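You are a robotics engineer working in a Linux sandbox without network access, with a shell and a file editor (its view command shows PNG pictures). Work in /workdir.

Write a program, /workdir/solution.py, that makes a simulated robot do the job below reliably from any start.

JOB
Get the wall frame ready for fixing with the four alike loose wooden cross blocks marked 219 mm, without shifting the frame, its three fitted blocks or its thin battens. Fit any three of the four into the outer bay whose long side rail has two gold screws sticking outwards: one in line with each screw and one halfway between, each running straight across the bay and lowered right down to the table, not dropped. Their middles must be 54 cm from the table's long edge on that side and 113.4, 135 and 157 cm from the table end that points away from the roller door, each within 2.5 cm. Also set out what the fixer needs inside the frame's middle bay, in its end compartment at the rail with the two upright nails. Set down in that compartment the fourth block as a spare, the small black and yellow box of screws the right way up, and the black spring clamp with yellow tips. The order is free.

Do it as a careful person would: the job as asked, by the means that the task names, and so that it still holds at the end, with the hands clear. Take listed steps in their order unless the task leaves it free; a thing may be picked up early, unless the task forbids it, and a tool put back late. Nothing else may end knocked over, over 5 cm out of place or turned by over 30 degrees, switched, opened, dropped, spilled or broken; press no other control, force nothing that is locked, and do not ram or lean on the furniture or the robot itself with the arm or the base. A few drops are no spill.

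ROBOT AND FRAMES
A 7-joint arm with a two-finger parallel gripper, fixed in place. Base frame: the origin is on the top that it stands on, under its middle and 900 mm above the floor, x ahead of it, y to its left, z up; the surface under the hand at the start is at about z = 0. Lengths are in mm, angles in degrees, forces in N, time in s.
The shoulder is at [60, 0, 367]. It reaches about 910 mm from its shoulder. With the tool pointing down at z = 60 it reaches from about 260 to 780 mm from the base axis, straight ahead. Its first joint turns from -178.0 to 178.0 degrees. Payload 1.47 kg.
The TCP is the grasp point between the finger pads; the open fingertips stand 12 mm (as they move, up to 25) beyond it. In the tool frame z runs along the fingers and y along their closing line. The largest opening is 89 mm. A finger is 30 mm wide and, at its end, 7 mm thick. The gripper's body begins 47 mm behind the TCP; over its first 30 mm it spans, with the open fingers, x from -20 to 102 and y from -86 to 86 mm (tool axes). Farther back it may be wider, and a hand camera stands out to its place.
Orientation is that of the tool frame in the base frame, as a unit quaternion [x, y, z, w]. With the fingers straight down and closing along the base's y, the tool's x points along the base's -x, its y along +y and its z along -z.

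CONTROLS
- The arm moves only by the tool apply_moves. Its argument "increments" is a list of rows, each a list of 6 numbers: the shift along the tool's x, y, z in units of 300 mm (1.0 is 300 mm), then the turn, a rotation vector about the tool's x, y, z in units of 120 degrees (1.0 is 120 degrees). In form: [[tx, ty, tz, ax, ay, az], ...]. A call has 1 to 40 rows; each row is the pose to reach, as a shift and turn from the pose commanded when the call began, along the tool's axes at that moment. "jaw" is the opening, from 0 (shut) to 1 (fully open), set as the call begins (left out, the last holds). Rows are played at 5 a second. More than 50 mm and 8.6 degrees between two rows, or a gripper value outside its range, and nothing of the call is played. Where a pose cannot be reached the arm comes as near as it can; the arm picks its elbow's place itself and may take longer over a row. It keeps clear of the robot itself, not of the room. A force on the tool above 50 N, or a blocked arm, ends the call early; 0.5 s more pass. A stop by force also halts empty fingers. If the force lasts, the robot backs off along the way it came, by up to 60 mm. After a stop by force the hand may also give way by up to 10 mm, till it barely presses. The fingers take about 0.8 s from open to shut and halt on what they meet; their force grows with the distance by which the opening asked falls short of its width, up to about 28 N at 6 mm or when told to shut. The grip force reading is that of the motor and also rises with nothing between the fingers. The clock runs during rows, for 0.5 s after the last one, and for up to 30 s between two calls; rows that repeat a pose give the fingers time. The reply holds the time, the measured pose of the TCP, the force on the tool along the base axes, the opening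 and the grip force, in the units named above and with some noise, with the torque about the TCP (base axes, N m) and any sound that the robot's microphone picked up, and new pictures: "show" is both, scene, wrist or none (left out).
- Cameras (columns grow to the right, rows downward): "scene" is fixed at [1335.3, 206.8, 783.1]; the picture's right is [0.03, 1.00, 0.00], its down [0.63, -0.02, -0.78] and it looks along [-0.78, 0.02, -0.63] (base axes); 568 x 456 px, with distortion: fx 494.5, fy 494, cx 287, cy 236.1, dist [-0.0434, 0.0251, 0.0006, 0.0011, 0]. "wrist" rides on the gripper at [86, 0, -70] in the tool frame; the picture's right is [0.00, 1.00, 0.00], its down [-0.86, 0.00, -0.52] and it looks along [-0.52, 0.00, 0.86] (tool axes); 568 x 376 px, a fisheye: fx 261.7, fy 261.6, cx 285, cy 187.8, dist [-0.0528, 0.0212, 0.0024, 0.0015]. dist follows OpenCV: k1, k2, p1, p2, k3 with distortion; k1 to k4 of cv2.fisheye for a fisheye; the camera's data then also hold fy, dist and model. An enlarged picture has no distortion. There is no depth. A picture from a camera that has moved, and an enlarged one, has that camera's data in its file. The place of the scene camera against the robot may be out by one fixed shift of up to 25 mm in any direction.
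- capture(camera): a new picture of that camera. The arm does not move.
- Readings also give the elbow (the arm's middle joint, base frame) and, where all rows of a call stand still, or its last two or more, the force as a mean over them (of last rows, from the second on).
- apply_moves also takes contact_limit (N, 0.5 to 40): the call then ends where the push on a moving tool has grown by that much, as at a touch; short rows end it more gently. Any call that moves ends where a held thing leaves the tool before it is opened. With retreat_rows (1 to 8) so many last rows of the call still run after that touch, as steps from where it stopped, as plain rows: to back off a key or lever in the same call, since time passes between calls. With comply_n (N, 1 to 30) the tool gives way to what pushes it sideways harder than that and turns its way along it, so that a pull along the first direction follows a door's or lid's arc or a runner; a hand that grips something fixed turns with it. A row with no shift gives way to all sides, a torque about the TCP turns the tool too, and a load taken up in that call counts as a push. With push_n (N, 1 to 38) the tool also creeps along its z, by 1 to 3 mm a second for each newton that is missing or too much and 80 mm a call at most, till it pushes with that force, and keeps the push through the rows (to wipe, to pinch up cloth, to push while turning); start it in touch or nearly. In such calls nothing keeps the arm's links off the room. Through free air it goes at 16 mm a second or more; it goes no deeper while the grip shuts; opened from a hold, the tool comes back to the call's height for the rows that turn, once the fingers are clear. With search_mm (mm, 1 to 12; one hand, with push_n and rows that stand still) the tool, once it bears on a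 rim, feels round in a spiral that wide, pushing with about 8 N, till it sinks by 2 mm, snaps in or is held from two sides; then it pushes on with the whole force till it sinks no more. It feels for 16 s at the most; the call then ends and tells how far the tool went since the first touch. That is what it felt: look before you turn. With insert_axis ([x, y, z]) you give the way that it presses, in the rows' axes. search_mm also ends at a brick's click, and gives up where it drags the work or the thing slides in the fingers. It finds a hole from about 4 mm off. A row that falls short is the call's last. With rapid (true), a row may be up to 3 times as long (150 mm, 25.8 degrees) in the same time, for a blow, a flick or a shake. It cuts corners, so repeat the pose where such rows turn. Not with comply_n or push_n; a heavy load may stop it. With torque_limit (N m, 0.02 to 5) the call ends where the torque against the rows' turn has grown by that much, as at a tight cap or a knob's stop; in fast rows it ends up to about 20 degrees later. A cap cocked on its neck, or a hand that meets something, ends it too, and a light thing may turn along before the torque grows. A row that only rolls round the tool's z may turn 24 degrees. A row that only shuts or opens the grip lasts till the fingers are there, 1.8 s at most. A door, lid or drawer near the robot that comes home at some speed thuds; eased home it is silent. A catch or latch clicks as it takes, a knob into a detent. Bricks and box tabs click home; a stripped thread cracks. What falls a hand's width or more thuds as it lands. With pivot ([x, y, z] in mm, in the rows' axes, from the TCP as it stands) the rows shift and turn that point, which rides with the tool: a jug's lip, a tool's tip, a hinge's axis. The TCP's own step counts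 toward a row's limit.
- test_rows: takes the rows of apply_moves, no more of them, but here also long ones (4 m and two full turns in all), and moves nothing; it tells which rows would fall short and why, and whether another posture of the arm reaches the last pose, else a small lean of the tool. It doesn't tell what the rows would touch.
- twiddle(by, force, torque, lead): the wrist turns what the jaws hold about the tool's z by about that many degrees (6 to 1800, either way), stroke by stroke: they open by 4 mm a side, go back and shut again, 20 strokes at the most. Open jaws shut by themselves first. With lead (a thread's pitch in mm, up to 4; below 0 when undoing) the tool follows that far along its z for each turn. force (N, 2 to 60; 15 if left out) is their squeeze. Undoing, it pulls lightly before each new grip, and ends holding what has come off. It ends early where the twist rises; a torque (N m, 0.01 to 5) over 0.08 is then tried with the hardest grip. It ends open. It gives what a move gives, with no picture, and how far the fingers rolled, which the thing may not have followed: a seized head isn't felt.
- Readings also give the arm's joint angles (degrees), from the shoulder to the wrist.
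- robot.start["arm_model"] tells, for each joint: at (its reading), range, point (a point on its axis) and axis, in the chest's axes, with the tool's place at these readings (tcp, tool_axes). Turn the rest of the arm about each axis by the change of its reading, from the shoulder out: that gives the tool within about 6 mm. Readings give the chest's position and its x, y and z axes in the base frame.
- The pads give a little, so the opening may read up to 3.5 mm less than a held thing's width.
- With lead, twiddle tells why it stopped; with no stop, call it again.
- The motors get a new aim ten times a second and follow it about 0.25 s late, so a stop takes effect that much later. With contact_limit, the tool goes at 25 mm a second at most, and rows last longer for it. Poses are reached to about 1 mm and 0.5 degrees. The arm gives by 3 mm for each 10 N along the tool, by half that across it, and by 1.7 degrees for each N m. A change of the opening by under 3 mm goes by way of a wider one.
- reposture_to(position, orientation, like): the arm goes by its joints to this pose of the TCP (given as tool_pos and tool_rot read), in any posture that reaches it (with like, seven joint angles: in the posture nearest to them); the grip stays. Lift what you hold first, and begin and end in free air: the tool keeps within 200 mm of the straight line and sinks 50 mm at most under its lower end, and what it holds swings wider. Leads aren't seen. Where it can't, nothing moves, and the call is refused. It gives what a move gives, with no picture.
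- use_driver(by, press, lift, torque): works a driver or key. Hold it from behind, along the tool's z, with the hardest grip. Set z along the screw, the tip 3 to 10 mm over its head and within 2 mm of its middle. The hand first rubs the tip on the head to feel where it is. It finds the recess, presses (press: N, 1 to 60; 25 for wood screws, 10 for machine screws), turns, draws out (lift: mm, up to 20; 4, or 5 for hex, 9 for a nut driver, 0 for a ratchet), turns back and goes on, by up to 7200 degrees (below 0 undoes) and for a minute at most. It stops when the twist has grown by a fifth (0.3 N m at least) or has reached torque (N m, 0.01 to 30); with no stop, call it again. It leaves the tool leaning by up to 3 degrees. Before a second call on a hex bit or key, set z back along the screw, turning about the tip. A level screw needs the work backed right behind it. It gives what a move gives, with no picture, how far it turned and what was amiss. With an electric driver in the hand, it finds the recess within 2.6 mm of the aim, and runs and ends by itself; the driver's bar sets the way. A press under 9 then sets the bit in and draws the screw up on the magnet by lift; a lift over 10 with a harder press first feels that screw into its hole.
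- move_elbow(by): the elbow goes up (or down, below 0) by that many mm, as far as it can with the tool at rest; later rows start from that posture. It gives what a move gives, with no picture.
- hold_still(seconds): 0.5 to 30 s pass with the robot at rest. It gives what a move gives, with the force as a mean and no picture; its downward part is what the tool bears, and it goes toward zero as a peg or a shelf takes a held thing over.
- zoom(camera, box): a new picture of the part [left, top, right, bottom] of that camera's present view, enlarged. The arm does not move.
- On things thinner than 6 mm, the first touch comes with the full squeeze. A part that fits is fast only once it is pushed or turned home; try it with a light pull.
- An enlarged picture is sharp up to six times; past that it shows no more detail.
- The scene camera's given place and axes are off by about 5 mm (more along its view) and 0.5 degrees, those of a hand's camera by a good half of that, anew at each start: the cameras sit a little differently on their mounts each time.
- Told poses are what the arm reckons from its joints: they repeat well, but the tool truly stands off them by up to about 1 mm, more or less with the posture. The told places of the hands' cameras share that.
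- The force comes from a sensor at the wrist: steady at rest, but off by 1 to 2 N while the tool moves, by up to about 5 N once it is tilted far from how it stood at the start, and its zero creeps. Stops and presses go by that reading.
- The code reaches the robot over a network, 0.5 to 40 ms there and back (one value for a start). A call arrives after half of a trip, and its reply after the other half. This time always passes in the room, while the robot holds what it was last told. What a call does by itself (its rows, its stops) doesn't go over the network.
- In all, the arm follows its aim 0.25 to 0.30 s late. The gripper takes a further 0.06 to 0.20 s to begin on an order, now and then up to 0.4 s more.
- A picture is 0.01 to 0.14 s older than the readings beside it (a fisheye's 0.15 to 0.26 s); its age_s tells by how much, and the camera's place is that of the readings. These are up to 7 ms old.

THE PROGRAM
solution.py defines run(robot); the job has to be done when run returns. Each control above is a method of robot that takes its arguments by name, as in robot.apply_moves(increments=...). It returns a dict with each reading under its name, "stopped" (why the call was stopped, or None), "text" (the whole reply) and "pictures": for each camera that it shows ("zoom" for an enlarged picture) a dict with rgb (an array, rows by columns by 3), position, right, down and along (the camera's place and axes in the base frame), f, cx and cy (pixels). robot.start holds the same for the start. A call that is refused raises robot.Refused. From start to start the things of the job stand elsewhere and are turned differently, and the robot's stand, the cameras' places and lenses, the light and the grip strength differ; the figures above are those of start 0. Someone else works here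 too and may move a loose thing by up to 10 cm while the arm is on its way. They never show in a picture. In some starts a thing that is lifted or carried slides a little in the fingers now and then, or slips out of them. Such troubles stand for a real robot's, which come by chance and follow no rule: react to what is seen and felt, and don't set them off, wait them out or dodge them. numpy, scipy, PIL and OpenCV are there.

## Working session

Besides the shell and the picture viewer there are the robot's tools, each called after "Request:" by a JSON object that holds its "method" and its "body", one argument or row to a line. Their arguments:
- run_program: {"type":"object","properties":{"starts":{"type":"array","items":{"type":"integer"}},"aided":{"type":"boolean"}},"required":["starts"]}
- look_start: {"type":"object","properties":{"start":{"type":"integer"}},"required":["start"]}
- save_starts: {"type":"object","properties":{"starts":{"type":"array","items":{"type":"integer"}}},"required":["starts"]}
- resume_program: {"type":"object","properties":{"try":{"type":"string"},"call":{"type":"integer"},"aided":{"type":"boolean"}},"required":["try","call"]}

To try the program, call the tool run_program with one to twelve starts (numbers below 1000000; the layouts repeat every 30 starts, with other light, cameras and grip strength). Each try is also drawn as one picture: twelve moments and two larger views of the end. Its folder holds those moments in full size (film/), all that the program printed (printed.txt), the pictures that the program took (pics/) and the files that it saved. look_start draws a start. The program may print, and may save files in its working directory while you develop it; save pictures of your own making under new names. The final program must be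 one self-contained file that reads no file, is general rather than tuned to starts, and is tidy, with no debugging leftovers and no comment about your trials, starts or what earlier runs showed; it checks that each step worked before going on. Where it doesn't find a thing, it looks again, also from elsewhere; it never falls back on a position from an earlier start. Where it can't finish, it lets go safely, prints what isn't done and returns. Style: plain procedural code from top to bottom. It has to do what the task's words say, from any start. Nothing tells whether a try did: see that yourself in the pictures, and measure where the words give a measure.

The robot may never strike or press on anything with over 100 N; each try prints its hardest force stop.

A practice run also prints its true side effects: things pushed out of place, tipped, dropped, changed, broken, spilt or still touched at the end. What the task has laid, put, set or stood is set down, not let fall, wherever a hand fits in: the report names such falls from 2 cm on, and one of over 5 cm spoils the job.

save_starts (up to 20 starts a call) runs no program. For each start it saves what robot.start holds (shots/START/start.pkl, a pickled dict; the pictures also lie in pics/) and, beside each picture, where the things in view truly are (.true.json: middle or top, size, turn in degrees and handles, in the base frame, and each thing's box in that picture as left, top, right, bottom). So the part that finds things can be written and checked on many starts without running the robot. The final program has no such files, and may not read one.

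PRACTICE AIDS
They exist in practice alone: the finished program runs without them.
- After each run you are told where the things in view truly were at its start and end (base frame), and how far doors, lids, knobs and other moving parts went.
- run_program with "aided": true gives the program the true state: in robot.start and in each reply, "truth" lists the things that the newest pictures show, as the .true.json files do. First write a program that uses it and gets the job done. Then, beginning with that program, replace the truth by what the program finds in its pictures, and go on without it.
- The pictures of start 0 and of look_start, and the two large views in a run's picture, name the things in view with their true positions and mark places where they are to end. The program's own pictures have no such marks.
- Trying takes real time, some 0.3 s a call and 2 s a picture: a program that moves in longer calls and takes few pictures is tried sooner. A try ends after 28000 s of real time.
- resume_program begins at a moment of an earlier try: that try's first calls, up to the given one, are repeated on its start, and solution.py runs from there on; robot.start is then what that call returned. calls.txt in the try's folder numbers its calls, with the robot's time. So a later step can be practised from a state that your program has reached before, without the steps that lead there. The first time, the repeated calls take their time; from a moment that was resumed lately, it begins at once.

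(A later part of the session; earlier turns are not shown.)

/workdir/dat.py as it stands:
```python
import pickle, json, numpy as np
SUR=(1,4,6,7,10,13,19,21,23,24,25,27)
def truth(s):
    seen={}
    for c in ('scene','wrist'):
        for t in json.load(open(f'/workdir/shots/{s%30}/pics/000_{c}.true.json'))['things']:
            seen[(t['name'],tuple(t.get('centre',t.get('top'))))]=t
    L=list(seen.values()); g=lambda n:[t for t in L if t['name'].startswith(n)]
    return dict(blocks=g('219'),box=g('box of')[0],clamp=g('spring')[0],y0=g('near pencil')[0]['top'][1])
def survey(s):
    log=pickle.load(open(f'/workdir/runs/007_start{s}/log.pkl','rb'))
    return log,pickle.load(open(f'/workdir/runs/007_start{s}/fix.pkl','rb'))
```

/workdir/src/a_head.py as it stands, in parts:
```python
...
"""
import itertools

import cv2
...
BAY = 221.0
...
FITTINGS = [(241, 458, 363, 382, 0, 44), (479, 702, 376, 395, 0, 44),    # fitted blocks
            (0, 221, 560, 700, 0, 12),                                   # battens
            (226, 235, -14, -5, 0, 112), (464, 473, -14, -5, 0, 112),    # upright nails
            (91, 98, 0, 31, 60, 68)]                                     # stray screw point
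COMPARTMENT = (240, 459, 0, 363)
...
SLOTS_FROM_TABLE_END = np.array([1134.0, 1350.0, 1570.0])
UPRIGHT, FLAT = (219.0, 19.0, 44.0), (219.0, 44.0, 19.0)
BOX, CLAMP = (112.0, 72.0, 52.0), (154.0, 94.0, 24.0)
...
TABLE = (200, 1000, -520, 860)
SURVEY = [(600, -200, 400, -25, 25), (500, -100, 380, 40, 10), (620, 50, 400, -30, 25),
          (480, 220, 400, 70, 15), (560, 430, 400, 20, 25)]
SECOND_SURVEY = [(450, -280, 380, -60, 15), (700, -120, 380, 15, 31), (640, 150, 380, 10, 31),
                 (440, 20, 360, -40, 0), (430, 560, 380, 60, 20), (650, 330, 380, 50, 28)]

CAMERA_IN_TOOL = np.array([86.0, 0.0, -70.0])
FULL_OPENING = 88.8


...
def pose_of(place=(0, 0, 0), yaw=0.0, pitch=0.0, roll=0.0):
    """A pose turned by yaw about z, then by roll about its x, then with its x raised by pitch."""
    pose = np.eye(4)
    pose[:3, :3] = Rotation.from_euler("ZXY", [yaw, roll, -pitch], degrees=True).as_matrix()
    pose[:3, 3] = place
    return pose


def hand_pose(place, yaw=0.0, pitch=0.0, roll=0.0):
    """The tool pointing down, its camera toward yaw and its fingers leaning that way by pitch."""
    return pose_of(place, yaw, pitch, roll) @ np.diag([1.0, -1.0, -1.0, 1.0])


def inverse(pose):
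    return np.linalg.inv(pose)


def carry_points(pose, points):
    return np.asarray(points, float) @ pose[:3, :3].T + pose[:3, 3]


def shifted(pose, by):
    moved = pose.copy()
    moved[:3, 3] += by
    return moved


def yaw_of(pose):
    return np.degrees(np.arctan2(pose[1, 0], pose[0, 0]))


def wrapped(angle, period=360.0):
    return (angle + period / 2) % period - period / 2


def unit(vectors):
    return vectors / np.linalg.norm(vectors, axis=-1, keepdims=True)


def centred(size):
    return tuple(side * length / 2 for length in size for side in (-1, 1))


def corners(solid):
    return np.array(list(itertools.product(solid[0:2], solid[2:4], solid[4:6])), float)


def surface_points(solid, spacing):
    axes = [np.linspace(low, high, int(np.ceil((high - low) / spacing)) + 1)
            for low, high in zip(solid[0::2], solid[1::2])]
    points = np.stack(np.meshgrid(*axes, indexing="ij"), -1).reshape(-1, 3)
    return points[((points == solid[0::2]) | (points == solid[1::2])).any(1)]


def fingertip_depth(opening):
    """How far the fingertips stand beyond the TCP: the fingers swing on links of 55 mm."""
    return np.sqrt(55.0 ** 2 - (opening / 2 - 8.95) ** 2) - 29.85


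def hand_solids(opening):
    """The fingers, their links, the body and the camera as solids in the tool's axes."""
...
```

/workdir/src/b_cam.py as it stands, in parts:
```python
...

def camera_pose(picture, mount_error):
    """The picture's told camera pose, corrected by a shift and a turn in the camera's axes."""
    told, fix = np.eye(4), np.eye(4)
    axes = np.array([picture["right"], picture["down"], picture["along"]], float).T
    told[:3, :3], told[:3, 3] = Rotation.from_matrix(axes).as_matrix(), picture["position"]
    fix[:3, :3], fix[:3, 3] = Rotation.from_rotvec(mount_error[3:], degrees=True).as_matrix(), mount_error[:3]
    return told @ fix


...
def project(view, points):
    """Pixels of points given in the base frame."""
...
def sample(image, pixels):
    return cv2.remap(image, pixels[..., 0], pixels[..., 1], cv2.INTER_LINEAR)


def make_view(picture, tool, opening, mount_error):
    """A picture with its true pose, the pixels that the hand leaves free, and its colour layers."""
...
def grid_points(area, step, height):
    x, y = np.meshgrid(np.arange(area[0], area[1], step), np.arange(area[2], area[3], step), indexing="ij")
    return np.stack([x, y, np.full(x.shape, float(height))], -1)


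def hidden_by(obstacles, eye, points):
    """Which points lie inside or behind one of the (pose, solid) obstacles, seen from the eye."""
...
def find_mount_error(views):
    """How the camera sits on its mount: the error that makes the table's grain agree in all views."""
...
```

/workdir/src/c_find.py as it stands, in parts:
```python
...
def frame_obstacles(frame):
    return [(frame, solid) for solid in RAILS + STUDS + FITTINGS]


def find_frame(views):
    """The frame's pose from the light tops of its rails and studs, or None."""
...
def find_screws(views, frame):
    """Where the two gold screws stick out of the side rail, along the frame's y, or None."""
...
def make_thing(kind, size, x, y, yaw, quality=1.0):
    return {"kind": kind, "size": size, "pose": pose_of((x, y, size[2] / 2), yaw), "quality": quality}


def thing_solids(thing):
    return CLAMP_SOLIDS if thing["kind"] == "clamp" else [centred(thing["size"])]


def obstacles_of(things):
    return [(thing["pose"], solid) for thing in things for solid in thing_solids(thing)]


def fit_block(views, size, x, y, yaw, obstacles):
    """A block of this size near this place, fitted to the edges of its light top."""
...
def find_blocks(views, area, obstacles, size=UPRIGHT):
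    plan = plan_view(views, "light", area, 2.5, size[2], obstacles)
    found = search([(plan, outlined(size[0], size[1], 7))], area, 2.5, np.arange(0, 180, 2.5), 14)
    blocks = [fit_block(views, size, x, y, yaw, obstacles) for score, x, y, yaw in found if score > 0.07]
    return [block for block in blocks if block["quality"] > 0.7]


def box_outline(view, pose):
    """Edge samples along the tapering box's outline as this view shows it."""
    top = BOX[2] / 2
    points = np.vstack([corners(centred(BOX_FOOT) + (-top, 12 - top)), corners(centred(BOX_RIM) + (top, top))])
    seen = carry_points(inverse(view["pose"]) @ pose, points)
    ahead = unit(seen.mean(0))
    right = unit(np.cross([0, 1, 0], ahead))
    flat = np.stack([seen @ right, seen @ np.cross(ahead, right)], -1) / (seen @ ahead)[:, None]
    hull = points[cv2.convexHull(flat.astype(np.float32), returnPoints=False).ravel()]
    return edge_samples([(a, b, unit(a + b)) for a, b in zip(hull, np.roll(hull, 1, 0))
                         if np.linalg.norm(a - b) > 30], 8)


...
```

View /workdir/v/clamp.png

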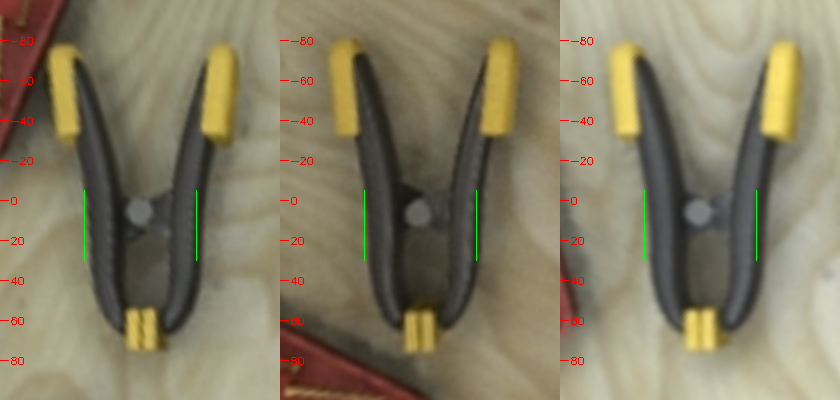

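```bash
cd /workdir && cat > src/d_arm.py <<'EOF'
# ---------------------------------------------------------------- the arm

def note(arm, reply):
    """Take over a reply's readings. Gives whether its call was stopped."""
    arm["tool"] = pose_of(reply["tool_pos"])
    arm["tool"][:3, :3] = Rotation.from_quat(reply["tool_rot"]).as_matrix()
    arm["force"], arm["torque"] = np.array(reply["contact_force"]), np.array(reply["torque"])
    arm["width"] = reply["grip_width"]
    return bool(reply["stopped"])


def spare_reach(tool):
    """How much farther the arm could stretch with the tool at this pose."""
    wrist = tool[:3, 3] - TOOL_LENGTH * tool[:3, 2] - SHOULDER
    along = wrist @ tool[:3, 2]
    return STRETCH - np.hypot(along, np.sqrt(wrist @ wrist - along ** 2) - WRIST_OFFSET)


def bearing(place):
    return np.degrees(np.arctan2(place[1] - SHOULDER[1], place[0] - SHOULDER[0]))


def wrist_twist(tool):
    return wrapped(bearing(tool[:3, 3]) - yaw_of(tool))


def forward(model, angles):
    """The tool's pose and its Jacobian at these joint angles."""
    turn, shift, points, axes = np.eye(3), np.array([0, 0, SHOULDER[2]]), [], []
    for point, axis, angle in zip(model["point"], model["axis"], np.radians(angles - np.array(model["at"]))):
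        points.append(turn @ point + shift)
        axes.append(unit(turn @ axis))
        step = Rotation.from_rotvec(axes[-1] * angle).as_matrix()
        turn, shift = step @ turn, step @ (shift - points[-1]) + points[-1]
    tool = pose_of(turn @ model["tcp"] + shift)
    tool[:3, :3] = turn @ np.array(model["tool_axes"]).T
    return tool, np.hstack([np.cross(axes, tool[:3, 3] - points) / 300, axes]).T


def posture(model, goal):
    """Joint angles that reach the pose with the elbow up and the upper arm untwisted."""
    angles = np.array([bearing(goal[:3, 3]), 20, 0, 110, 0, 50, wrist_twist(goal)])
    free = [0, 1, 3, 4, 5, 6]
    for _ in range(40):
        tool, jacobian = forward(model, angles)
        miss = np.r_[(goal - tool)[:3, 3] / 300, Rotation.from_matrix(goal[:3, :3] @ tool[:3, :3].T).as_rotvec()]
        if np.linalg.norm(miss) < 2e-3:
            break
        jacobian = jacobian[:, free]
        step = np.degrees(np.linalg.solve(jacobian.T @ jacobian + 1e-3 * np.eye(6), jacobian.T @ miss))
        angles[free] += step * min(1, 15 / abs(step).max())
    return angles


def move(arm, goal, step=30.0, turn=6.0, start=None, **options):
    """Go straight to a pose, by rows of at most this step and turn. Gives whether it was stopped."""
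    way = inverse(arm["tool"] if start is None else start) @ goal
    shift, spin = way[:3, 3], Rotation.from_matrix(way[:3, :3]).as_rotvec(degrees=True)
    count = int(np.clip(np.ceil(max(np.linalg.norm(shift) / step, np.linalg.norm(spin) / turn)), 1, 37))
    rows = [(np.r_[shift / 300, spin / 120] * min(row + 1, count) / count).tolist() for row in range(count + 3)]
    reply = arm["robot"].apply_moves(increments=rows, **options)
    stopped = note(arm, reply)
    DEBUG("move", goal, arm, reply)
    return stopped


def set_opening(arm, opening):
    reply = arm["robot"].apply_moves(increments=[[0.0] * 6] * 2, jaw=float(min(1.0, opening / FULL_OPENING)))
    note(arm, reply)
    DEBUG("jaw %.1f" % opening, None, arm, reply)


def settle(arm):
    note(arm, arm["robot"].hold_still(seconds=0.5))


def raised(arm, tool):
    """The pose above this one at which the hand and what it holds pass over everything."""
    lowest = carry_points(tool, np.vstack([hand_points(30), arm["load"]]))[:, 2].min()
    return shifted(tool, (0, 0, max(0.0, PASSING_HEIGHT - lowest)))


def rise(arm):
    above = raised(arm, arm["tool"])
    if above[2, 3] > arm["tool"][2, 3] + 3:
        move(arm, above, step=20)


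def travel(arm, goal):
    """Rise clear, then swing over to the pose or as near above it as is clear."""
    rise(arm)
    goal = raised(arm, goal)
    like = posture(arm["robot"].start["arm_model"], goal)
    reply = arm["robot"].reposture_to(position=goal[:3, 3].tolist(), like=like.tolist(),
                                      orientation=Rotation.from_matrix(goal[:3, :3]).as_quat().tolist())
    settle(arm)
    DEBUG("travel", goal, arm, reply)


def look(arm, box=None):
    """A view from the hand camera, or an enlarged part of it."""
    if box is None:
        picture = arm["robot"].capture(camera="wrist")["pictures"]["wrist"]
    else:
        picture = arm["robot"].zoom(camera="wrist", box=box)["pictures"]["zoom"]
    return make_view(picture, arm["tool"], arm["width"], arm["mount_error"])


def put_camera(arm, x, y, z, yaw, pitch):
    turned = hand_pose((x, y, z), yaw, pitch)
    travel(arm, shifted(turned, -turned[:3, :3] @ CAMERA_IN_TOOL))


EOF
cat > src/e_plan.py <<'EOF'
# ---------------------------------------------------------------- planning

def clearance(points, obstacles):
    """The least distance from the points to the obstacles, up to ROOMY; below 0 inside one."""
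    points, least = points[points[:, 2] < PASSING_HEIGHT], ROOMY
    for pose, solid in obstacles if len(points) else ():
        local = (points - pose[:3, 3]) @ pose[:3, :3]
        if max((solid[0::2] - local.max(0)).max(), (local.min(0) - solid[1::2]).max()) < least:
            outside = np.maximum(solid[0::2] - local, local - solid[1::2])
            gaps = np.linalg.norm(np.maximum(outside, 0), axis=1) + np.minimum(outside.max(1), 0)
            least = min(least, gaps.min())
    return least


def crowding(points, obstacles):
    gap = clearance(points, obstacles)
    return 60 / gap - 60 / ROOMY if gap > 1.5 else np.inf


def strain(tool):
    """The cost of a pose near the end of the arm's reach or of its wrist's turn."""
    spare = min(spare_reach(tool), spare_reach(raised_by(tool, HOVER)))
    twist = abs(wrist_twist(tool))
    return 30 / spare + twist / 90 if spare > 6 and twist < 160 else np.inf


def hand_cost(tool, opening, obstacles):
    cost = strain(tool)
    return cost + crowding(carry_points(tool, hand_points(opening)), obstacles) if cost < np.inf else cost


def load_points(thing):
    return np.vstack([surface_points(solid, 6) for solid in thing_solids(thing)])


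def grips_for(thing, rolls=(0,)):
    """Ways to take the thing, the most comfortable first. "before" is the tool in the thing's axes as it
    comes down, "after" the same once the closing fingers have drawn the thing into line with them."""
    width, offsets, overlaps, play = GRIPS[thing["size"]]
    top, grips = thing["size"][2] / 2, []
    for offset, overlap, pitch, roll, yaw in itertools.product(offsets, overlaps, (0, 10, 18, 26), rolls, (0, 180)):
        depth = min(overlap, (2 * top - 3 - 16 * np.sin(np.radians(pitch))) / np.cos(np.radians(pitch)))
        pinch = (offset, 0, top - depth * np.cos(np.radians(pitch)) / 2)
        back = pose_of((0, 0, depth / 2 - fingertip_depth(width)))
        needed = width * np.cos(np.radians(roll)) + depth * np.sin(np.radians(abs(roll)))
        cost = 0.05 * abs(offset - offsets[0]) + 0.3 * (overlaps[0] - depth) + 0.06 * pitch + 0.4 * abs(roll)
        for extra, more in ((play, 0), (0.6 * play, 3)):
            grips.append({"cost": cost + more, "width": width, "opening": min(FULL_OPENING, round(needed + extra)),
                          "before": pose_of(pinch, 0, 0, roll) @ hand_pose((0, 0, 0), yaw, pitch) @ back,
                          "after": hand_pose(pinch, yaw, pitch) @ back, "key": (offset, overlap, pitch, yaw, extra)})
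    return sorted(grips, key=lambda grip: grip["cost"])


def taking_cost(thing, grip, obstacles):
    tool = thing["pose"] @ grip["before"]
    cost = hand_cost(tool, grip["opening"], obstacles)
    if cost < np.inf and not np.allclose(grip["before"], grip["after"]):
        cost += crowding(carry_points(tool @ inverse(grip["after"]), load_points(thing)), obstacles)
    return cost


def best_move(thing, places, obstacles, rolls=(0, -10, 10, -18, 18, -25, 25)):
    """The cheapest grip and place (cost, grip, pose) for taking the thing to one of the (cost, pose) places."""
    places, best, settled = sorted(places, key=lambda place: place[0]), (np.inf, None, None), {}
    for grip in grips_for(thing, rolls) if places else ():
        if grip["cost"] + places[0][0] >= best[0]:
            break
        cost = grip["cost"] + taking_cost(thing, grip, obstacles)
        if cost + places[0][0] >= best[0]:
            continue
        if grip["key"] not in settled:
            settled[grip["key"]] = np.inf, None
            for price, pose in places:
                if price >= settled[grip["key"]][0]:
                    break
                price += hand_cost(pose @ grip["after"], release_opening(grip), obstacles)
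                if price < settled[grip["key"]][0]:
                    settled[grip["key"]] = price, pose
        price, pose = settled[grip["key"]]
        if cost + price < best[0]:
            best = cost + price, grip, pose
    return best


def release_opening(grip):
    return min(FULL_OPENING, grip["width"] + 11)


def in_frame(scene, thing):
    """The thing's x, y and yaw in the frame's axes."""
    pose = inverse(scene["frame"]) @ thing["pose"]
    return pose[0, 3], pose[1, 3], yaw_of(pose)


def on_table(scene, thing, x, y, yaw):
    return scene["frame"] @ pose_of((x, y, thing["size"][2] / 2), yaw)


def surroundings(scene, thing):
    return frame_obstacles(scene["frame"]) + obstacles_of([other for other in scene["things"] if other is not thing])


def margin_in(area, pose, thing):
    """How far inside the area the thing's outline stays at this pose in the frame's axes."""
    points = carry_points(pose, np.vstack([corners(solid) for solid in thing_solids(thing)]))[:, :2]
    return min((points.min(0) - area[0::2]).min(), (area[1::2] - points.max(0)).min())


def entry_places(scene, block, slot):
    """Where the block can come down aslant into the bay, on its way to this slot."""
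    places, obstacles, points = [], surroundings(scene, block), load_points(block)
    for y, yaw in itertools.product(slot + np.arange(-200, 61, 15), (ENTRY_YAW, -ENTRY_YAW)):
        pose = on_table(scene, block, BAY / 2, y, yaw)
        if y > 0 and clearance(carry_points(pose, points), obstacles) > 9:
            places += [(0.03 * abs(y - slot), pose @ pose_of(yaw=turn)) for turn in (0, 180)]
    return places


def store_places(scene, thing):
    """Where the thing can be set down in the compartment, in its own share of it if that is free."""
    places, obstacles, points = [], surroundings(scene, thing), load_points(thing)
    share = np.array(SHARES[thing["kind"]], float)
    xs, ys = np.arange(COMPARTMENT[0] + 5, COMPARTMENT[1], 10), np.arange(COMPARTMENT[2], COMPARTMENT[3], 20)
    for x, y, yaw in itertools.product(xs, ys, range(0, 180, 15)):
        for turn in (0, 180):
            local = pose_of((x, y, 0), yaw + turn)
            inside, own = margin_in(np.array(COMPARTMENT), local, thing), margin_in(share, local, thing)
            if inside > 16 and own > -30:
                pose = on_table(scene, thing, x, y, yaw + turn)
                cost = 60 / min(inside - 12, 20) - 0.5 * min(own, 0) + crowding(carry_points(pose, points), obstacles)
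                places += [(cost, pose)] if cost < np.inf else []
    return places


def square_places(scene, block, slot):
    """Where the block can be swung square to the bay, as near to its slot as the hand gets."""
    _, y, yaw = in_frame(scene, block)
    yaw -= wrapped(yaw, 180)
    ys = np.linspace(slot, y, int(abs(slot - y) / 4) + 2)
    return [(0.25 * min(abs(end - slot), 20) + 0.04 * abs(end - slot), on_table(scene, block, BAY / 2, end, yaw))
            for end in ys]


def best_push(scene, block, slot):
    """The tool's first and last pose for pushing the block to its slot with both open fingers, or None."""
    _, y, _ = in_frame(scene, block)
    side, obstacles, best = np.sign(slot - y), surroundings(scene, block), (np.inf, None)
    for pitch, yaw in itertools.product((0, 10, 18, 25, 32), (90, -90)):
        tool = hand_pose((BAY / 2, 0, 0), yaw, pitch * side * np.sign(yaw))
        points = carry_points(tool, hand_points(PUSH_OPENING))
        lift = 3.5 - points[:, 2].min()
        lead = (side * points[points[:, 2] + lift < block["size"][2], 1]).max() + block["size"][1] / 2
        ends = [scene["frame"] @ shifted(tool, (0, at, lift)) for at in (y - side * (lead + 14), slot - side * lead)]
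        cost = 0.1 * pitch + sum(hand_cost(end, PUSH_OPENING, obstacles) for end in ends)
        if cost < best[0]:
            best = cost, ends
    return best[1]


EOF
cat > src/f_job.py <<'EOF'
# ---------------------------------------------------------------- keeping track of the things

def in_sight(views, thing, obstacles):
    """Whether the views show most of the thing's top from near enough."""
    length, width, height = thing["size"]
    points = carry_points(thing["pose"], grid_points(centred((length, width)), 9, height / 2))
    seen = np.zeros(points.shape[:2], bool)
    for view in views:
        eye = view["pose"][:3, 3]
        steep = np.linalg.norm((points - eye)[..., :2], axis=-1) < 1.3 * (eye[2] - points[..., 2])
        seen |= steep & (sample(view["free"], project(view, points)) > 0.99) & ~hidden_by(obstacles, eye, points)
    return seen.mean() > 0.7


def area_around(place, reach):
    return place[0] - reach, place[0] + reach, place[1] - reach, place[1] + reach


def find_again(views, thing, obstacles):
    """The thing as the views show it at about its known place, or None."""
    place, yaw = thing["pose"][:3, 3], yaw_of(thing["pose"])
    if thing["kind"] == "block":
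        found = [fit_block(views, thing["size"], *place[:2], yaw, obstacles)]
    else:
        found = (find_box if thing["kind"] == "box" else find_clamp)(views, area_around(place, 110), obstacles)
    for again in found:
        if thing["kind"] == "box" and abs(wrapped(yaw_of(again["pose"]) - yaw)) > 90:
            again["pose"] = again["pose"] @ pose_of(yaw=180)
        same = np.linalg.norm(again["pose"][:3, 3] - place) < 15 and abs(wrapped(yaw_of(again["pose"]) - yaw)) < 15
        if same and again["quality"] > SURE[thing["kind"]]:
            return again
    return None


def could_be_loose(scene, thing):
    """Not a fitted part of the frame, and not in the way of a thing that is known."""
    x, y, _ = in_frame(scene, thing)
    if x > -19 and y > (FITTINGS[2][2] if x < BAY else COMPARTMENT[3] - 15):
        return False
    return clearance(carry_points(thing["pose"], load_points(thing)), surroundings(scene, thing)) > -6


def update_things(scene, views, area):
    """Confirm the known things that are in sight, drop those that are gone and search the area for missing ones."""
    kept = []
    for thing in scene["things"]:
        obstacles = surroundings(scene, thing)
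        again = find_again(views, thing, obstacles) if in_sight(views, thing, obstacles) else thing
        DEBUG("again", again, thing)
        if again:
            thing.update(again)
            kept.append(thing)
    scene["things"] = kept
    for kind, finder in (("block", find_blocks), ("box", find_box), ("clamp", find_clamp), ("block", find_flat_blocks)):
        if len(things_of(scene, kind)) < COUNTS[kind]:
            for thing in sorted(finder(views, area, surroundings(scene, None)), key=lambda found: -found["quality"]):
                wanted = len(things_of(scene, kind)) < COUNTS[kind]
                if wanted and thing["quality"] > SURE[kind] and could_be_loose(scene, thing):
                    scene["things"].append(thing)
                    DEBUG("found", thing)


def things_of(scene, kind):
    return [thing for thing in scene["things"] if thing["kind"] == kind]


def is_known(scene, thing):
    return any(other is thing for other in scene["things"])


def all_found(scene):
    return len(scene["things"]) == sum(COUNTS.values())


def look_round(arm, places):
    rise(arm)
    set_opening(arm, FULL_OPENING)
    views = []
    for place in places:
        put_camera(arm, *place)
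        views.append(look(arm))
    return views


def survey(arm, scene):
    """Look over the whole table, and again from other places if something does not show."""
    for places in (SURVEY, SECOND_SURVEY):
        update_things(scene, look_round(arm, places), TABLE)
        if all_found(scene):
            break


def glance(arm, scene):
    update_things(scene, [look(arm)], area_around(arm["tool"][:3, 3], 250))


def find_workplace(arm, scene):
    """Find how the camera sits, the frame, the things and the three slots. Gives whether that worked."""
    views = []
    for places in (SURVEY, SECOND_SURVEY):
        views += look_round(arm, places)
        error = find_mount_error(views)
        arm["mount_error"] = np.zeros(6) if error is None else error
        views = [dict(view, pose=camera_pose(view, arm["mount_error"])) for view in views]
        scene["frame"] = find_frame(views)
        if error is not None and scene["frame"] is not None:
            break
    else:
        return False
    update_things(scene, views, TABLE)
    for y, height in ((220, 380), (270, 400), (170, 360)):
        put_camera(arm, *carry_points(scene["frame"], (-25, y, height)), yaw_of(scene["frame"]), 15)
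        screws = find_screws([look(arm, [u - 85, 70, u + 85, 170]) for u in (130, 285, 440)], scene["frame"])
        if screws:
            scene["slots"] = np.mean(screws) + SLOTS_FROM_TABLE_END - np.mean(SLOTS_FROM_TABLE_END[[0, 2]]) + 1
            DEBUG("slots", scene["slots"], scene["frame"], arm["mount_error"])
            return True
    return False


# ---------------------------------------------------------------- handling

def take(arm, scene, thing, grip):
    """Come down round the thing, looking on the way, and close on it. Gives whether it is held."""
    rise(arm)
    set_opening(arm, FULL_OPENING)
    travel(arm, raised_by(thing["pose"] @ grip["before"], HOVER))
    for height in (LOW_HOVER, 0):
        others = list(scene["things"])
        glance(arm, scene)
        obstacles = surroundings(scene, thing) + obstacles_of([old for old in others if not is_known(scene, old)])
        if not is_known(scene, thing) or taking_cost(thing, grip, obstacles) == np.inf:
            return False
        if height:
            move(arm, raised_by(thing["pose"] @ grip["before"], height), step=20, jaw=grip["opening"] / FULL_OPENING)
    goal = thing["pose"] @ grip["before"]
    move(arm, raised_by(goal, LOW_HOVER - 8))
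    if move(arm, goal, step=5, contact_limit=4) and arm["tool"][2, 3] > goal[2, 3] + 3:
        return False
    set_opening(arm, 0)
    settle(arm)
    return holds(arm, grip)


def holds(arm, grip):
    return abs(arm["width"] + 1.5 - grip["width"]) < 3 + 0.1 * grip["width"]


def let_go(arm, grip):
    set_opening(arm, release_opening(grip))
    arm["load"] = np.zeros((0, 3))


def set_down(arm, goal):
    """Lower the held thing until the table bears it. Gives whether it got there."""
    if arm["tool"][2, 3] > goal[2, 3] + 10:
        move(arm, raised_by(goal, 7), step=10, contact_limit=4)
    if arm["tool"][2, 3] > goal[2, 3] + 25:
        return False
    move(arm, raised_by(goal, -5), step=1.0, contact_limit=4)
    return True


def check_from_above(arm, scene, thing, pose):
    """Draw the hand back and see where the thing really is."""
    thing["pose"] = pose
    move(arm, raised_by(arm["tool"], HOVER), step=20)
    set_opening(arm, FULL_OPENING)
    glance(arm, scene)
    return is_known(scene, thing)


def bring(arm, scene, thing, grip, place):
    """Carry the thing to this place and set it down there."""
    if not take(arm, scene, thing, grip):
        return False
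    arm["load"] = carry_points(inverse(grip["after"]), load_points(thing))
    DEBUG("shot", arm)
    rise(arm)
    DEBUG("shot", arm)
    if holds(arm, grip):
        travel(arm, place @ grip["after"])
    DEBUG("shot", arm)
    if not holds(arm, grip) or not set_down(arm, place @ grip["after"]):
        arm["load"] = np.zeros((0, 3))
        return False
    let_go(arm, grip)
    return check_from_above(arm, scene, thing, place)


def square_up(arm, scene, block, grip, place):
    """Swing a block that stands aslant in the bay square to it, giving way to the rail and the stud."""
    if not take(arm, scene, block, grip):
        return False
    across, rest = scene["frame"][:3, 0], arm["force"]
    slant = wrapped(yaw_of(block["pose"]) - yaw_of(place))
    aim = raised_by(arm["tool"], 2)
    move(arm, aim)
    settle(arm)
    rest, aside = arm["force"], 0.0
    for yaw in [angle for angle in SWING if angle < abs(slant)]:
        for _ in range(4):
            goal = shifted(place, aside * across + (0, 0, 2)) @ pose_of(yaw=np.sign(slant) * yaw) @ grip["after"]
            move(arm, goal, step=8, turn=2.5, start=aim)
            aim, push = goal, (arm["force"] - rest) @ across
            DEBUG("swing", yaw, aside, push, arm["force"] - rest, arm["torque"])
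            if abs(push) < 1.5:
                break
            aside += np.sign(push) * (0.25 + 0.15 * abs(push))
    move(arm, raised_by(aim, -7), step=1.0, start=aim, contact_limit=4)
    let_go(arm, grip)
    return check_from_above(arm, scene, block, place)


def push_home(arm, scene, block, slot, ends):
    """Slide a block that stands square in the bay along it to its slot."""
    rise(arm)
    set_opening(arm, PUSH_OPENING)
    travel(arm, ends[0])
    if move(arm, ends[0], step=10, contact_limit=4):
        return False
    move(arm, ends[1], step=5, contact_limit=8)
    move(arm, shifted(arm["tool"], 10 * unit((ends[0] - ends[1])[:3, 3])))
    return check_from_above(arm, scene, block, on_table(scene, block, BAY / 2, slot, 0))


# ---------------------------------------------------------------- the job

def is_square(scene, block):
    return abs(wrapped(in_frame(scene, block)[2], 180)) < 3


def is_stored(scene, thing):
    return margin_in(np.array(COMPARTMENT), inverse(scene["frame"]) @ thing["pose"], thing) > 10


def blocks_by_slot(scene):
    """For each slot, far one first, the block in the bay that is at it or on its way there, or None."""
    in_bay = [block for block in things_of(scene, "block") if block["size"] == UPRIGHT
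              and margin_in(np.array([0, BAY, 0, 1100]), inverse(scene["frame"]) @ block["pose"], block) > -6]
    in_bay.sort(key=lambda block: -in_frame(scene, block)[1])
    return list(itertools.zip_longest(scene["slots"][::-1], in_bay[:3]))


def is_fitted(scene, block, slot):
    return block is not None and is_square(scene, block) and abs(in_frame(scene, block)[1] - slot) < SLOT_TOLERANCE


def left_to_do(scene):
    left = [f"the block at {slot:.0f} mm along the bay" for slot, block in blocks_by_slot(scene)
            if not is_fitted(scene, block, slot)]
    return left + [f"the {kind} in the compartment" for kind in COUNTS
                   if not any(is_stored(scene, thing) for thing in things_of(scene, kind))]


def next_step(scene):
    """The next thing to do, as a function and its arguments, or None."""
    in_bay = [block for _, block in blocks_by_slot(scene)]
    loose = [thing for thing in scene["things"] if not any(thing is block for block in in_bay)]
    options = []
    for slot, block in blocks_by_slot(scene):
        if is_fitted(scene, block, slot):
            continue
        if block is None:
            options += [(best_move(thing, entry_places(scene, thing, slot), surroundings(scene, thing)), thing)
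                        for thing in loose if thing["size"] == UPRIGHT]
        elif is_square(scene, block):
            ends = best_push(scene, block, slot)
            if ends:
                return push_home, block, slot, ends
        else:
            cost, grip, place = best_move(block, square_places(scene, block, slot), surroundings(scene, block), (0,))
            DEBUG("plan", cost, grip, place)
            if grip:
                return square_up, block, grip, place
        break
    for kind in COUNTS:
        things = [thing for thing in loose if thing["kind"] == kind]
        if not any(move[1] for move, _ in options) and not any(is_stored(scene, thing) for thing in things):
            options += [(best_move(thing, store_places(scene, thing), surroundings(scene, thing)), thing)
                        for thing in things]
    options = [option for option in options if option[0][1]]
    if not options:
        return None
    (cost, grip, place), thing = min(options, key=lambda option: option[0][0])
    DEBUG("plan", cost, grip, place)
    return bring, thing, grip, place


def do_job(arm, scene):
    surveyed = True
    for _ in range(MOST_STEPS):
        step = next_step(scene) if all_found(scene) or surveyed else None
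        if step:
            DEBUG("step", step[0].__name__, step[1])
            surveyed = False
            if step[0](arm, scene, *step[1:]):
                continue
        elif surveyed:
            return
        survey(arm, scene)
        surveyed = True


def run(robot):
    arm = {"robot": robot, "mount_error": np.zeros(6), "load": np.zeros((0, 3))}
    scene = {"frame": None, "slots": None, "things": []}
    note(arm, robot.start)
    if not find_workplace(arm, scene):
        print("Nothing is done: the frame or its two gold screws were not found.")
        return
    do_job(arm, scene)
    left = left_to_do(scene)
    print("Not done: " + ", ".join(left) if left else "The job is done.")
EOF
cat > src/z_dbg.py <<'EOF'


import time as _time
def _p(T): return '(%.1f %.1f %.1f|%.1f)' % (*T[:3, 3], yaw_of(T))
def _t(t): return 'None' if t is None else '%s%s%s q%.2f' % (t['kind'], '-flat' if t['size'] == FLAT else '', _p(t['pose']), t['quality'])
_n = [0]
def DEBUG(tag, *a):
    np.set_printoptions(precision=2, suppress=True, linewidth=200)
    out = None
    if tag in ('move', 'travel') or tag.startswith('jaw'):
        goal, arm, reply = a
        err = '' if goal is None else 'err %s %.2f' % (np.round((arm['tool'] - goal)[:3, 3], 1), np.degrees(Rotation.from_matrix(arm['tool'][:3, :3] @ goal[:3, :3].T).magnitude()))
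        out = '  %s t%.1f %s %s F%s T%s w%.1f f%.0f %s %s' % (tag, reply['time_s'], _p(arm['tool']), err, arm['force'], arm['torque'], arm['width'], reply['finger_force'], reply['stopped'] or '', reply.get('sound', ''))
        extra = [l for l in reply['text'].splitlines() if 'sound' in l.lower() or 'heard' in l.lower()]
        if extra: out += ' ' + ' '.join(extra)
    elif tag == 'again':
        if a[0] is not a[1]: out = '  again %s -> %s' % (_t(a[1]), _t(a[0]))
    elif tag == 'found': out = '  found ' + _t(a[0])
    elif tag == 'plan': out = 'plan %.1f %s %s' % (a[0], a[1] and (a[1]['key'], a[1]['opening'], 'rolled' * (not np.allclose(a[1]['before'], a[1]['after']))), a[2] is not None and _p(a[2]))
    elif tag == 'step': out = 'STEP %s %s cpu %.0f' % (a[0], _t(a[1]), _time.process_time())
    elif tag == 'shot': a[0]['robot'].capture(camera='wrist')
    else: out = ' '.join([tag] + [str(x) for x in a])
    if out:
        with open('debug.txt', 'a') as f: f.write(out + '\n')
EOF
python3 - <<'EOF'
a=open('src/a_head.py').read()
a=a.replace('import itertools\n','import functools\nimport itertools\n')
a=a.replace('''CAMERA_IN_TOOL = np.array([86.0, 0.0, -70.0])
FULL_OPENING = 88.8
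''','''COUNTS = {"block": 4, "box": 1, "clamp": 1}
SURE = {"block": 0.8, "box": 0.45, "clamp": 0.5}
# For each shape: its width where it is gripped, places along it, depths of the grip, and the fingers' play.
GRIPS = {UPRIGHT: (19, (0, 15, -15, 30, -30, 45, -45), (30, 23, 17), 16),
         FLAT: (44, (0, 20, -20, 40, -40), (16,), 18), BOX: (66, (0,), (38, 28), 22), CLAMP: (53, (18,), (21,), 24)}
SHARES = {"block": (250, 305, 10, 353), "clamp": (310, 449, 10, 185), "box": (310, 449, 195, 353)}

SHOULDER = np.array([60.0, 0.0, 367.0])
TOOL_LENGTH, WRIST_OFFSET, STRETCH = 246.85, 76.0, 648.8
CAMERA_IN_TOOL = np.array([86.0, 0.0, -70.0])
FULL_OPENING, PUSH_OPENING = 88.8, 80.0
PASSING_HEIGHT = 135.0
HOVER, LOW_HOVER = 160.0, 62.0
ROOMY = 15.0
ENTRY_YAW = 33.0
SWING = (20, 16, 13, 10.5, 8, 5, 2.5, 0)
SLOT_TOLERANCE = 12.0
MOST_STEPS = 40
''')
a=a.replace('''def yaw_of(pose):''','''def raised_by(pose, height):
    return shifted(pose, (0, 0, height))


def yaw_of(pose):''')
a=a.rstrip('\n')+'''


@functools.lru_cache(None)
def hand_points(opening):
    solids = hand_solids(opening)
    return np.vstack([surface_points(solid, 8) for solid in solids[:-5]]
                     + [surface_points(solid, 12) for solid in solids[-5:]])


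'''
a=a.replace('(560, 430, 400, 20, 25)]','(560, 430, 400, 20, 25), (400, 580, 400, 75, 15)]')
open('src/a_head.py','w').write(a)
c=open('src/c_find.py').read()
c=c.replace('''def box_outline''','''def find_flat_blocks(views, area, obstacles):
    return find_blocks(views, area, obstacles, FLAT)


def box_outline''')
open('src/c_find.py','w').write(c.rstrip('\n')+'\n\n\n')
EOF
cat > build.sh <<'EOF'
#!/bin/bash
# dev build (with debug hooks): ./build.sh ; final build: ./build.sh final
cd /workdir
if [ "$1" = final ]; then cat src/[a-f]_*.py | grep -v '^ *DEBUG(' > solution.py
else cat src/[a-f]_*.py src/z_dbg.py $1 > solution.py; fi
python3 -c "import ast;ast.parse(open('solution.py').read())" && wc -l solution.py
EOF
chmod +x build.sh; ./build.sh
cat > t_plan.py <<'EOF'
import time,sys
exec(open('solution.py').read())
from dat import *
def DEBUG(*a): pass
def world(s):
    T=truth(s); F=pose_of((315.5,T['y0']-50.5,0))
    th=[make_thing('block',UPRIGHT,*b['centre'][:2],b['yaw']) for b in T['blocks']]
    th.append(make_thing('box',BOX,*T['box']['centre'][:2],T['box']['yaw']))
    c=T['clamp']; p=carry_points(pose_of(c['centre'],c['yaw']),(0,-23,0)); th.append(make_thing('clamp',CLAMP,*p[:2],c['yaw']))
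    return dict(frame=F,slots=np.array([54.5,270.5,490.5]),things=th)
if __name__=='__main__':
  for s in map(int,sys.argv[1:]):
    sc=world(s); print('start',s,sc['frame'][1,3])
    for _ in range(16):
        t=time.time(); st=next_step(sc); t=time.time()-t
        if not st: break
        th=st[1]; ob=surroundings(sc,th)
        if st[0] is push_home:
            print('  push',np.round(in_frame(sc,th)),[round(spare_reach(e)) for e in st[3]],'%.1fs'%t); th['pose']=on_table(sc,th,BAY/2,st[2],0)
        else:
            g=st[2]; a=th['pose']@g['before']; b=st[3]@g['after']; src=_p(th['pose']); th['pose']=st[3]
            print(' ',st[0].__name__,th['kind'],src,'->',np.round(in_frame(sc,th)),g['key'],'roll'*(not np.allclose(g['before'],g['after'])),'clr %.1f %.1f reach %.0f %.0f'%(clearance(carry_points(a,hand_points(g['opening'])),ob),clearance(carry_points(b,hand_points(release_opening(g))),ob),spare_reach(a),spare_reach(b)),'%.1fs'%t)
    print('  left',left_to_do(sc))
EOF
python3 t_plan.py 0 6
```

```text
1137 solution.py
start 0 229.5
  bring block (605.0 -2.0 22.0|0.0) -> [110. 456.  33.] (0, 30, 26, 0, 16)  clr 15.0 15.0 reach 259 25 5.5s
  bring block (620.0 -188.0 22.0|-17.0) -> [295. 160.  90.] (0, 30, 0, 0, 16)  clr 15.0 15.0 reach 128 45 4.0s
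  bring box (420.0 -210.0 26.0|0.0) -> [375. 240.   0.] (0, 28, 26, 0, 22)  clr 15.0 15.0 reach 366 8 2.4s
  bring clamp (407.0 65.2 12.0|165.0) -> [375. 100. -90.] (18, 21, 0, 180, 24)  clr 15.0 15.0 reach 371 14 1.5s
  left ['the block at 490 mm along the bay', 'the block at 270 mm along the bay', 'the block at 54 mm along the bay']
start 6 129.5
  bring block (629.0 -109.0 22.0|0.0) -> [110. 470.  33.] (0, 30, 10, 0, 16)  clr 15.0 15.0 reach 178 53 5.5s
  square_up block (426.0 600.0 22.0|33.0) -> [110. 490.   0.] (0, 30, 18, 0, 16)  clr 15.0 15.0 reach 78 33 0.3s
  bring block (661.0 -285.0 22.0|-42.0) -> [110. 266.  33.] (0, 30, 0, 0, 16)  clr 15.0 15.0 reach 54 179 3.4s
  square_up block (426.0 395.0 22.0|33.0) -> [110. 270.   0.] (0, 30, 0, 0, 16)  clr 15.0 15.0 reach 179 176 0.0s
  bring block (620.0 -180.0 22.0|0.0) -> [110.  80.  33.] (0, 30, 0, 0, 16)  clr 15.0 15.0 reach 130 294 3.3s
  square_up block (426.0 209.0 22.0|33.0) -> [110.  80.   0.] (15, 30, 0, 0, 16)  clr 15.0 14.1 reach 279 281 2.0s
  push [110.  80.   0.] [269, 289] 0.1s
  bring block (709.0 80.0 22.0|0.0) -> [285. 160.  90.] (0, 17, 0, 0, 9.6) roll clr 2.9 15.0 reach 68 107 4.3s
  bring box (420.0 -310.0 26.0|0.0) -> [365. 240.   0.] (0, 38, 10, 0, 22)  clr 14.1 15.0 reach 268 30 1.2s
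  bring clamp (373.4 -169.9 12.0|-70.0) -> [365. 100.  90.] (18, 21, 0, 0, 24)  clr 15.0 15.0 reach 340 49 1.2s
  left []
```

```bash
cd /workdir && cat > t_p2.py <<'EOF'
from t_plan import *
sc=world(6); th=sc['things'][[round(t['pose'][1,3]) for t in sc['things']].index(80)]
ob=frame_obstacles(sc['frame'])
print('near slot')
for y in (54,60,66,72):
    P=on_table(sc,th,110.5,y,0)
    print(y,[(g['key'][1:3],round(clearance(carry_points(P@g['after'],hand_points(30)),ob),1)) for g in grips_for(th) if g['key'][0]==0 and g['key'][3:]==(0,16) and g['key'][2] in(0,18)])
print('rail block')
for roll in (15,20,25,30,35):
    L=[]
    for g in grips_for(th,(roll,)):
        if g['key'][0]==0 and g['key'][3]==0 and g['key'][2]==0:
            t=th['pose']@g['before']
            L.append((g['key'][1],g['opening'],round(clearance(carry_points(t,hand_points(g['opening'])),ob),1),round(clearance(carry_points(t@inverse(g['after']),load_points(th)),ob),1)))
    print(roll,sorted(L))
print(len(hand_points(30)),np.round(hand_solids(30),0)[:8])
EOF
python3 t_p2.py
```

```text
near slot
54 [((30, 0), np.float64(-7.6)), ((30, 18), np.float64(-7.6)), ((23, 0), np.float64(-4.9)), ((23, 18), np.float64(-5.9)), ((17, 0), np.float64(-1.5)), ((17, 18), np.float64(-4.5))]
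60 [((30, 0), np.float64(-5.4)), ((30, 18), np.float64(-5.4)), ((23, 0), np.float64(-1.3)), ((23, 18), np.float64(-5.4)), ((17, 0), np.float64(-1.5)), ((17, 18), np.float64(-3.1))]
66 [((30, 0), np.float64(0.6)), ((30, 18), np.float64(-0.1)), ((23, 0), np.float64(0.6)), ((23, 18), np.float64(-0.4)), ((17, 0), np.float64(2.0)), ((17, 18), np.float64(0.6))]
72 [((30, 0), np.float64(4.5)), ((30, 18), np.float64(-0.1)), ((23, 0), np.float64(5.0)), ((23, 18), np.float64(1.5)), ((17, 0), np.float64(8.0)), ((17, 18), np.float64(3.9))]
rail block
15 [(17, 32, np.float64(1.8), np.float64(12.1)), (17, 39, np.float64(-1.5), np.float64(12.1)), (23, 34, np.float64(-3.4), np.float64(12.9)), (23, 40, np.float64(-2.7), np.float64(12.9)), (30, 36, np.float64(-6.5), np.float64(13.8)), (30, 42, np.float64(-8.1), np.float64(13.8))]
20 [(17, 33, np.float64(2.2), np.float64(9.4)), (17, 40, np.float64(-0.9), np.float64(9.4)), (23, 35, np.float64(-0.3), np.float64(10.5)), (23, 42, np.float64(-2.8), np.float64(10.5)), (30, 38, np.float64(-2.8), np.float64(11.7)), (30, 44, np.float64(-4.8), np.float64(11.7))]
25 [(17, 34, np.float64(2.9), np.float64(6.9)), (17, 40, np.float64(0.4), np.float64(6.9)), (23, 37, np.float64(0.3), np.float64(8.2)), (23, 43, np.float64(-2.1), np.float64(8.2)), (30, 39, np.float64(-2.0), np.float64(9.6)), (30, 46, np.float64(-4.8), np.float64(9.6))]
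30 [(17, 35, np.float64(3.8), np.float64(4.5)), (17, 41, np.float64(1.5), np.float64(4.5)), (23, 38, np.float64(1.1), np.float64(6.0)), (23, 44, np.float64(-1.1), np.float64(6.0)), (30, 41, np.float64(-1.8), np.float64(7.8)), (30, 47, np.float64(-4.0), np.float64(7.8))]
35 [(17, 35, np.float64(5.4), np.float64(2.4)), (17, 41, np.float64(3.2), np.float64(2.4)), (23, 38, np.float64(2.6), np.float64(4.1)), (23, 45, np.float64(0.1), np.float64(4.1)), (30, 42, np.float64(-0.8), np.float64(6.1)), (30, 49, np.float64(-3.2), np.float64(6.1))]
2202 [[-16.  16.  15.  22. -13.  25.]
 [ -9.   9.  15.  29. -17.  16.]
 [-14.  14.  18.  33. -47. -14.]
 [ -8.   8.  20.  39. -58. -23.]
 [ -8.   8.  20.  46. -58. -28.]
 [ -8.   8.  20.  52. -58. -32.]
 [ -8.   8.  20.  59. -58. -37.]
 [ -8.   8.  20.  65. -58. -42.]]
```

```bash
cd /workdir && python3 - <<'EOF'
e=open('src/e_plan.py').read()
i=e.index('def best_move'); j=e.index('def release_opening')
e=e[:i]+'''def best_place(grip, places, obstacles):
    """The cheapest of the (cost, pose) places, which come cheapest first, for a thing held in this grip."""
    best = np.inf, None
    for cost, pose in places:
        if cost >= best[0]:
            break
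        tool = pose @ grip["after"]
        if cost + strain(tool) < best[0]:
            cost += hand_cost(tool, release_opening(grip), obstacles)
            best = (cost, pose) if cost < best[0] else best
    return best


def best_move(scene, things, places_for, rolls=(0, -10, 10, -18, 18, -25, 25, -32, 32)):
    """The cheapest (cost, thing, grip, pose) for taking one of the things to one of its places."""
    best = np.inf, None, None, None
    for thing in things:
        places, obstacles = sorted(places_for(thing), key=lambda place: place[0]), surroundings(scene, thing)
        chosen = {}
        for grip in grips_for(thing["size"], rolls) if places else ():
            if grip["cost"] + places[0][0] >= best[0]:
                break
            if grip["key"] not in chosen:
                chosen[grip["key"]] = best_place(grip, places, obstacles)
            cost, pose = chosen[grip["key"]]
            if cost + grip["cost"] < best[0]:
                cost += grip["cost"] + taking_cost(thing, grip, obstacles)
                best = (cost, thing, grip, pose) if cost < best[0] else best
    return best


'''+e[j:]
e=e.replace('def grips_for(thing, rolls=(0,)):','@functools.lru_cache(None)\ndef grips_for(size, rolls):').replace('GRIPS[thing["size"]]','GRIPS[size]').replace('top, grips = thing["size"][2] / 2, []','top, grips = size[2] / 2, []')
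e=e.replace('"key": (offset, overlap, pitch, yaw, extra)','"key": (offset, overlap, pitch, yaw)')
e=e.replace('Ways to take the thing,','Ways to take a thing of this size,')
e=e.replace('30 / spare + twist','80 / spare + twist')
e=e.replace('''        if y > 0 and clearance(carry_points(pose, points), obstacles) > 9:''','''        swung = scene["frame"] @ hand_pose((BAY / 2, y, 45), 0, 20)
        if y > 0 and spare_reach(swung) > 20 and clearance(carry_points(pose, points), obstacles) > 9:''')
e=e.replace('''    ys = np.linspace(slot, y, int(abs(slot - y) / 4) + 2)
    return [(0.25 * min(abs(end - slot), 20) + 0.04 * abs(end - slot), on_table(scene, block, BAY / 2, end, yaw))
            for end in ys]''','''    ends = [slot, *np.arange(min(y, slot) - 60, max(y, slot) + 30, 5)]
    return [(0.25 * min(abs(end - slot), 20) + 0.02 * abs(end - y), on_table(scene, block, BAY / 2, end, yaw))
            for end in ends if end > 30]''')
open('src/e_plan.py','w').write(e)
f=open('src/f_job.py').read()
i=f.index('def next_step'); j=f.index('def do_job')
f=f[:i]+'''def bay_step(scene, loose):
    """The next step toward filling the farthest slot that is not done, or None."""
    for slot, block in blocks_by_slot(scene):
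        if block is None:
            blocks = [thing for thing in loose if thing["size"] == UPRIGHT]
            cost, *plan = best_move(scene, blocks, lambda thing: entry_places(scene, thing, slot))
            DEBUG("plan", cost, *plan[1:])
            return (bring, *plan) if cost < np.inf else None
        if not is_square(scene, block):
            cost, *plan = best_move(scene, [block], lambda thing: square_places(scene, thing, slot), (0,))
            DEBUG("plan", cost, *plan[1:])
            return (square_up, *plan) if cost < np.inf else None
        if not is_fitted(scene, block, slot):
            ends = best_push(scene, block, slot)
            return ends and (push_home, block, slot, ends)
    return None


def store_step(scene, loose):
    """The next step toward setting out the compartment, or None."""
    for kind in ("box", "clamp", "block"):
        things = [thing for thing in loose if thing["kind"] == kind]
        if not any(is_stored(scene, thing) for thing in things):
            cost, *plan = best_move(scene, things, lambda thing: store_places(scene, thing))
            DEBUG("plan", cost, *plan[1:])
            if cost < np.inf:
                return (bring, *plan)
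    return None


def next_step(scene):
    """The next thing to do, as a function and its arguments, or None."""
    in_bay = [block for _, block in blocks_by_slot(scene)]
    loose = [thing for thing in scene["things"] if not any(thing is block for block in in_bay)]
    return bay_step(scene, loose) or store_step(scene, loose)


'''+f[j:]
open('src/f_job.py','w').write(f)
a=open('src/a_head.py').read()
a=a.replace('SHARES = {"block": (250, 305, 10, 353), "clamp": (310, 449, 10, 185), "box": (310, 449, 195, 353)}','SHARES = {"block": (250, 290, 10, 353), "clamp": (305, 449, 10, 180), "box": (305, 449, 190, 353)}')
open('src/a_head.py','w').write(a)
EOF
./build.sh; python3 t_plan.py 0 6
```

```text
1150 solution.py
start 0 229.5
  bring block (605.0 -2.0 22.0|0.0) -> [110. 396.  33.] (0, 30, 18, 0)  clr 15.0 15.0 reach 239 57 3.9s
  square_up block (426.0 625.0 22.0|33.0) -> [110. 370.   0.] (0, 30, 26, 0)  clr 15.0 15.0 reach 78 61 3.1s
  push [110. 370.   0.] [133, 28] 0.0s
  bring block (620.0 -188.0 22.0|-17.0) -> [110. 266.  33.] (0, 30, 0, 0)  clr 15.0 15.0 reach 128 103 1.6s
  square_up block (426.0 495.0 22.0|33.0) -> [110. 270.   0.] (0, 30, 0, 0)  clr 15.0 15.0 reach 103 99 0.2s
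  bring block (478.0 -124.0 22.0|0.0) -> [110.  80.  33.] (0, 30, 0, 0)  clr 13.7 15.0 reach 280 238 1.4s
  square_up block (426.0 309.0 22.0|33.0) -> [110. 104.   0.] (0, 30, 0, 0)  clr 15.0 15.0 reach 238 222 4.7s
  push [110. 104.   0.] [191, 233] 0.1s
  bring box (420.0 -210.0 26.0|0.0) -> [365. 240.  15.] (0, 38, 26, 0)  clr 15.0 15.0 reach 360 24 1.6s
  bring clamp (407.0 65.2 12.0|165.0) -> [355. 100. -90.] (18, 21, 0, 180)  clr 15.0 15.0 reach 371 32 1.2s
  bring block (697.0 136.0 22.0|0.0) -> [275. 140.  90.] (0, 23, 0, 0) roll clr 15.0 6.0 reach 76 74 7.6s
  left []
start 6 129.5
  bring block (629.0 -109.0 22.0|0.0) -> [110. 470.  33.] (0, 30, 18, 0)  clr 15.0 15.0 reach 204 78 7.5s
  square_up block (426.0 600.0 22.0|33.0) -> [110. 490.   0.] (0, 30, 26, 0)  clr 15.0 15.0 reach 100 43 2.1s
  bring block (661.0 -285.0 22.0|-42.0) -> [110. 266.  33.] (0, 30, 10, 0)  clr 15.0 15.0 reach 93 217 5.7s
  square_up block (426.0 395.0 22.0|33.0) -> [110. 270.   0.] (0, 30, 0, 0)  clr 15.0 15.0 reach 179 176 0.1s
  bring block (620.0 -180.0 22.0|0.0) -> [110.  80.  33.] (0, 30, 0, 0)  clr 15.0 15.0 reach 130 294 5.2s
  square_up block (426.0 209.0 22.0|33.0) -> [110. 104.   0.] (0, 30, 0, 0)  clr 15.0 15.0 reach 294 281 4.8s
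  push [110. 104.   0.] [255, 289] 0.0s
  bring box (420.0 -310.0 26.0|0.0) -> [365. 240.   0.] (0, 38, 26, 0)  clr 14.5 15.0 reach 298 72 1.5s
  bring clamp (373.4 -169.9 12.0|-70.0) -> [355. 100.  90.] (18, 21, 0, 0)  clr 15.0 15.0 reach 340 58 1.1s
  bring block (709.0 80.0 22.0|0.0) -> [285. 160.  90.] (0, 17, 0, 0) roll clr 2.9 15.0 reach 68 107 14.1s
  left []
```

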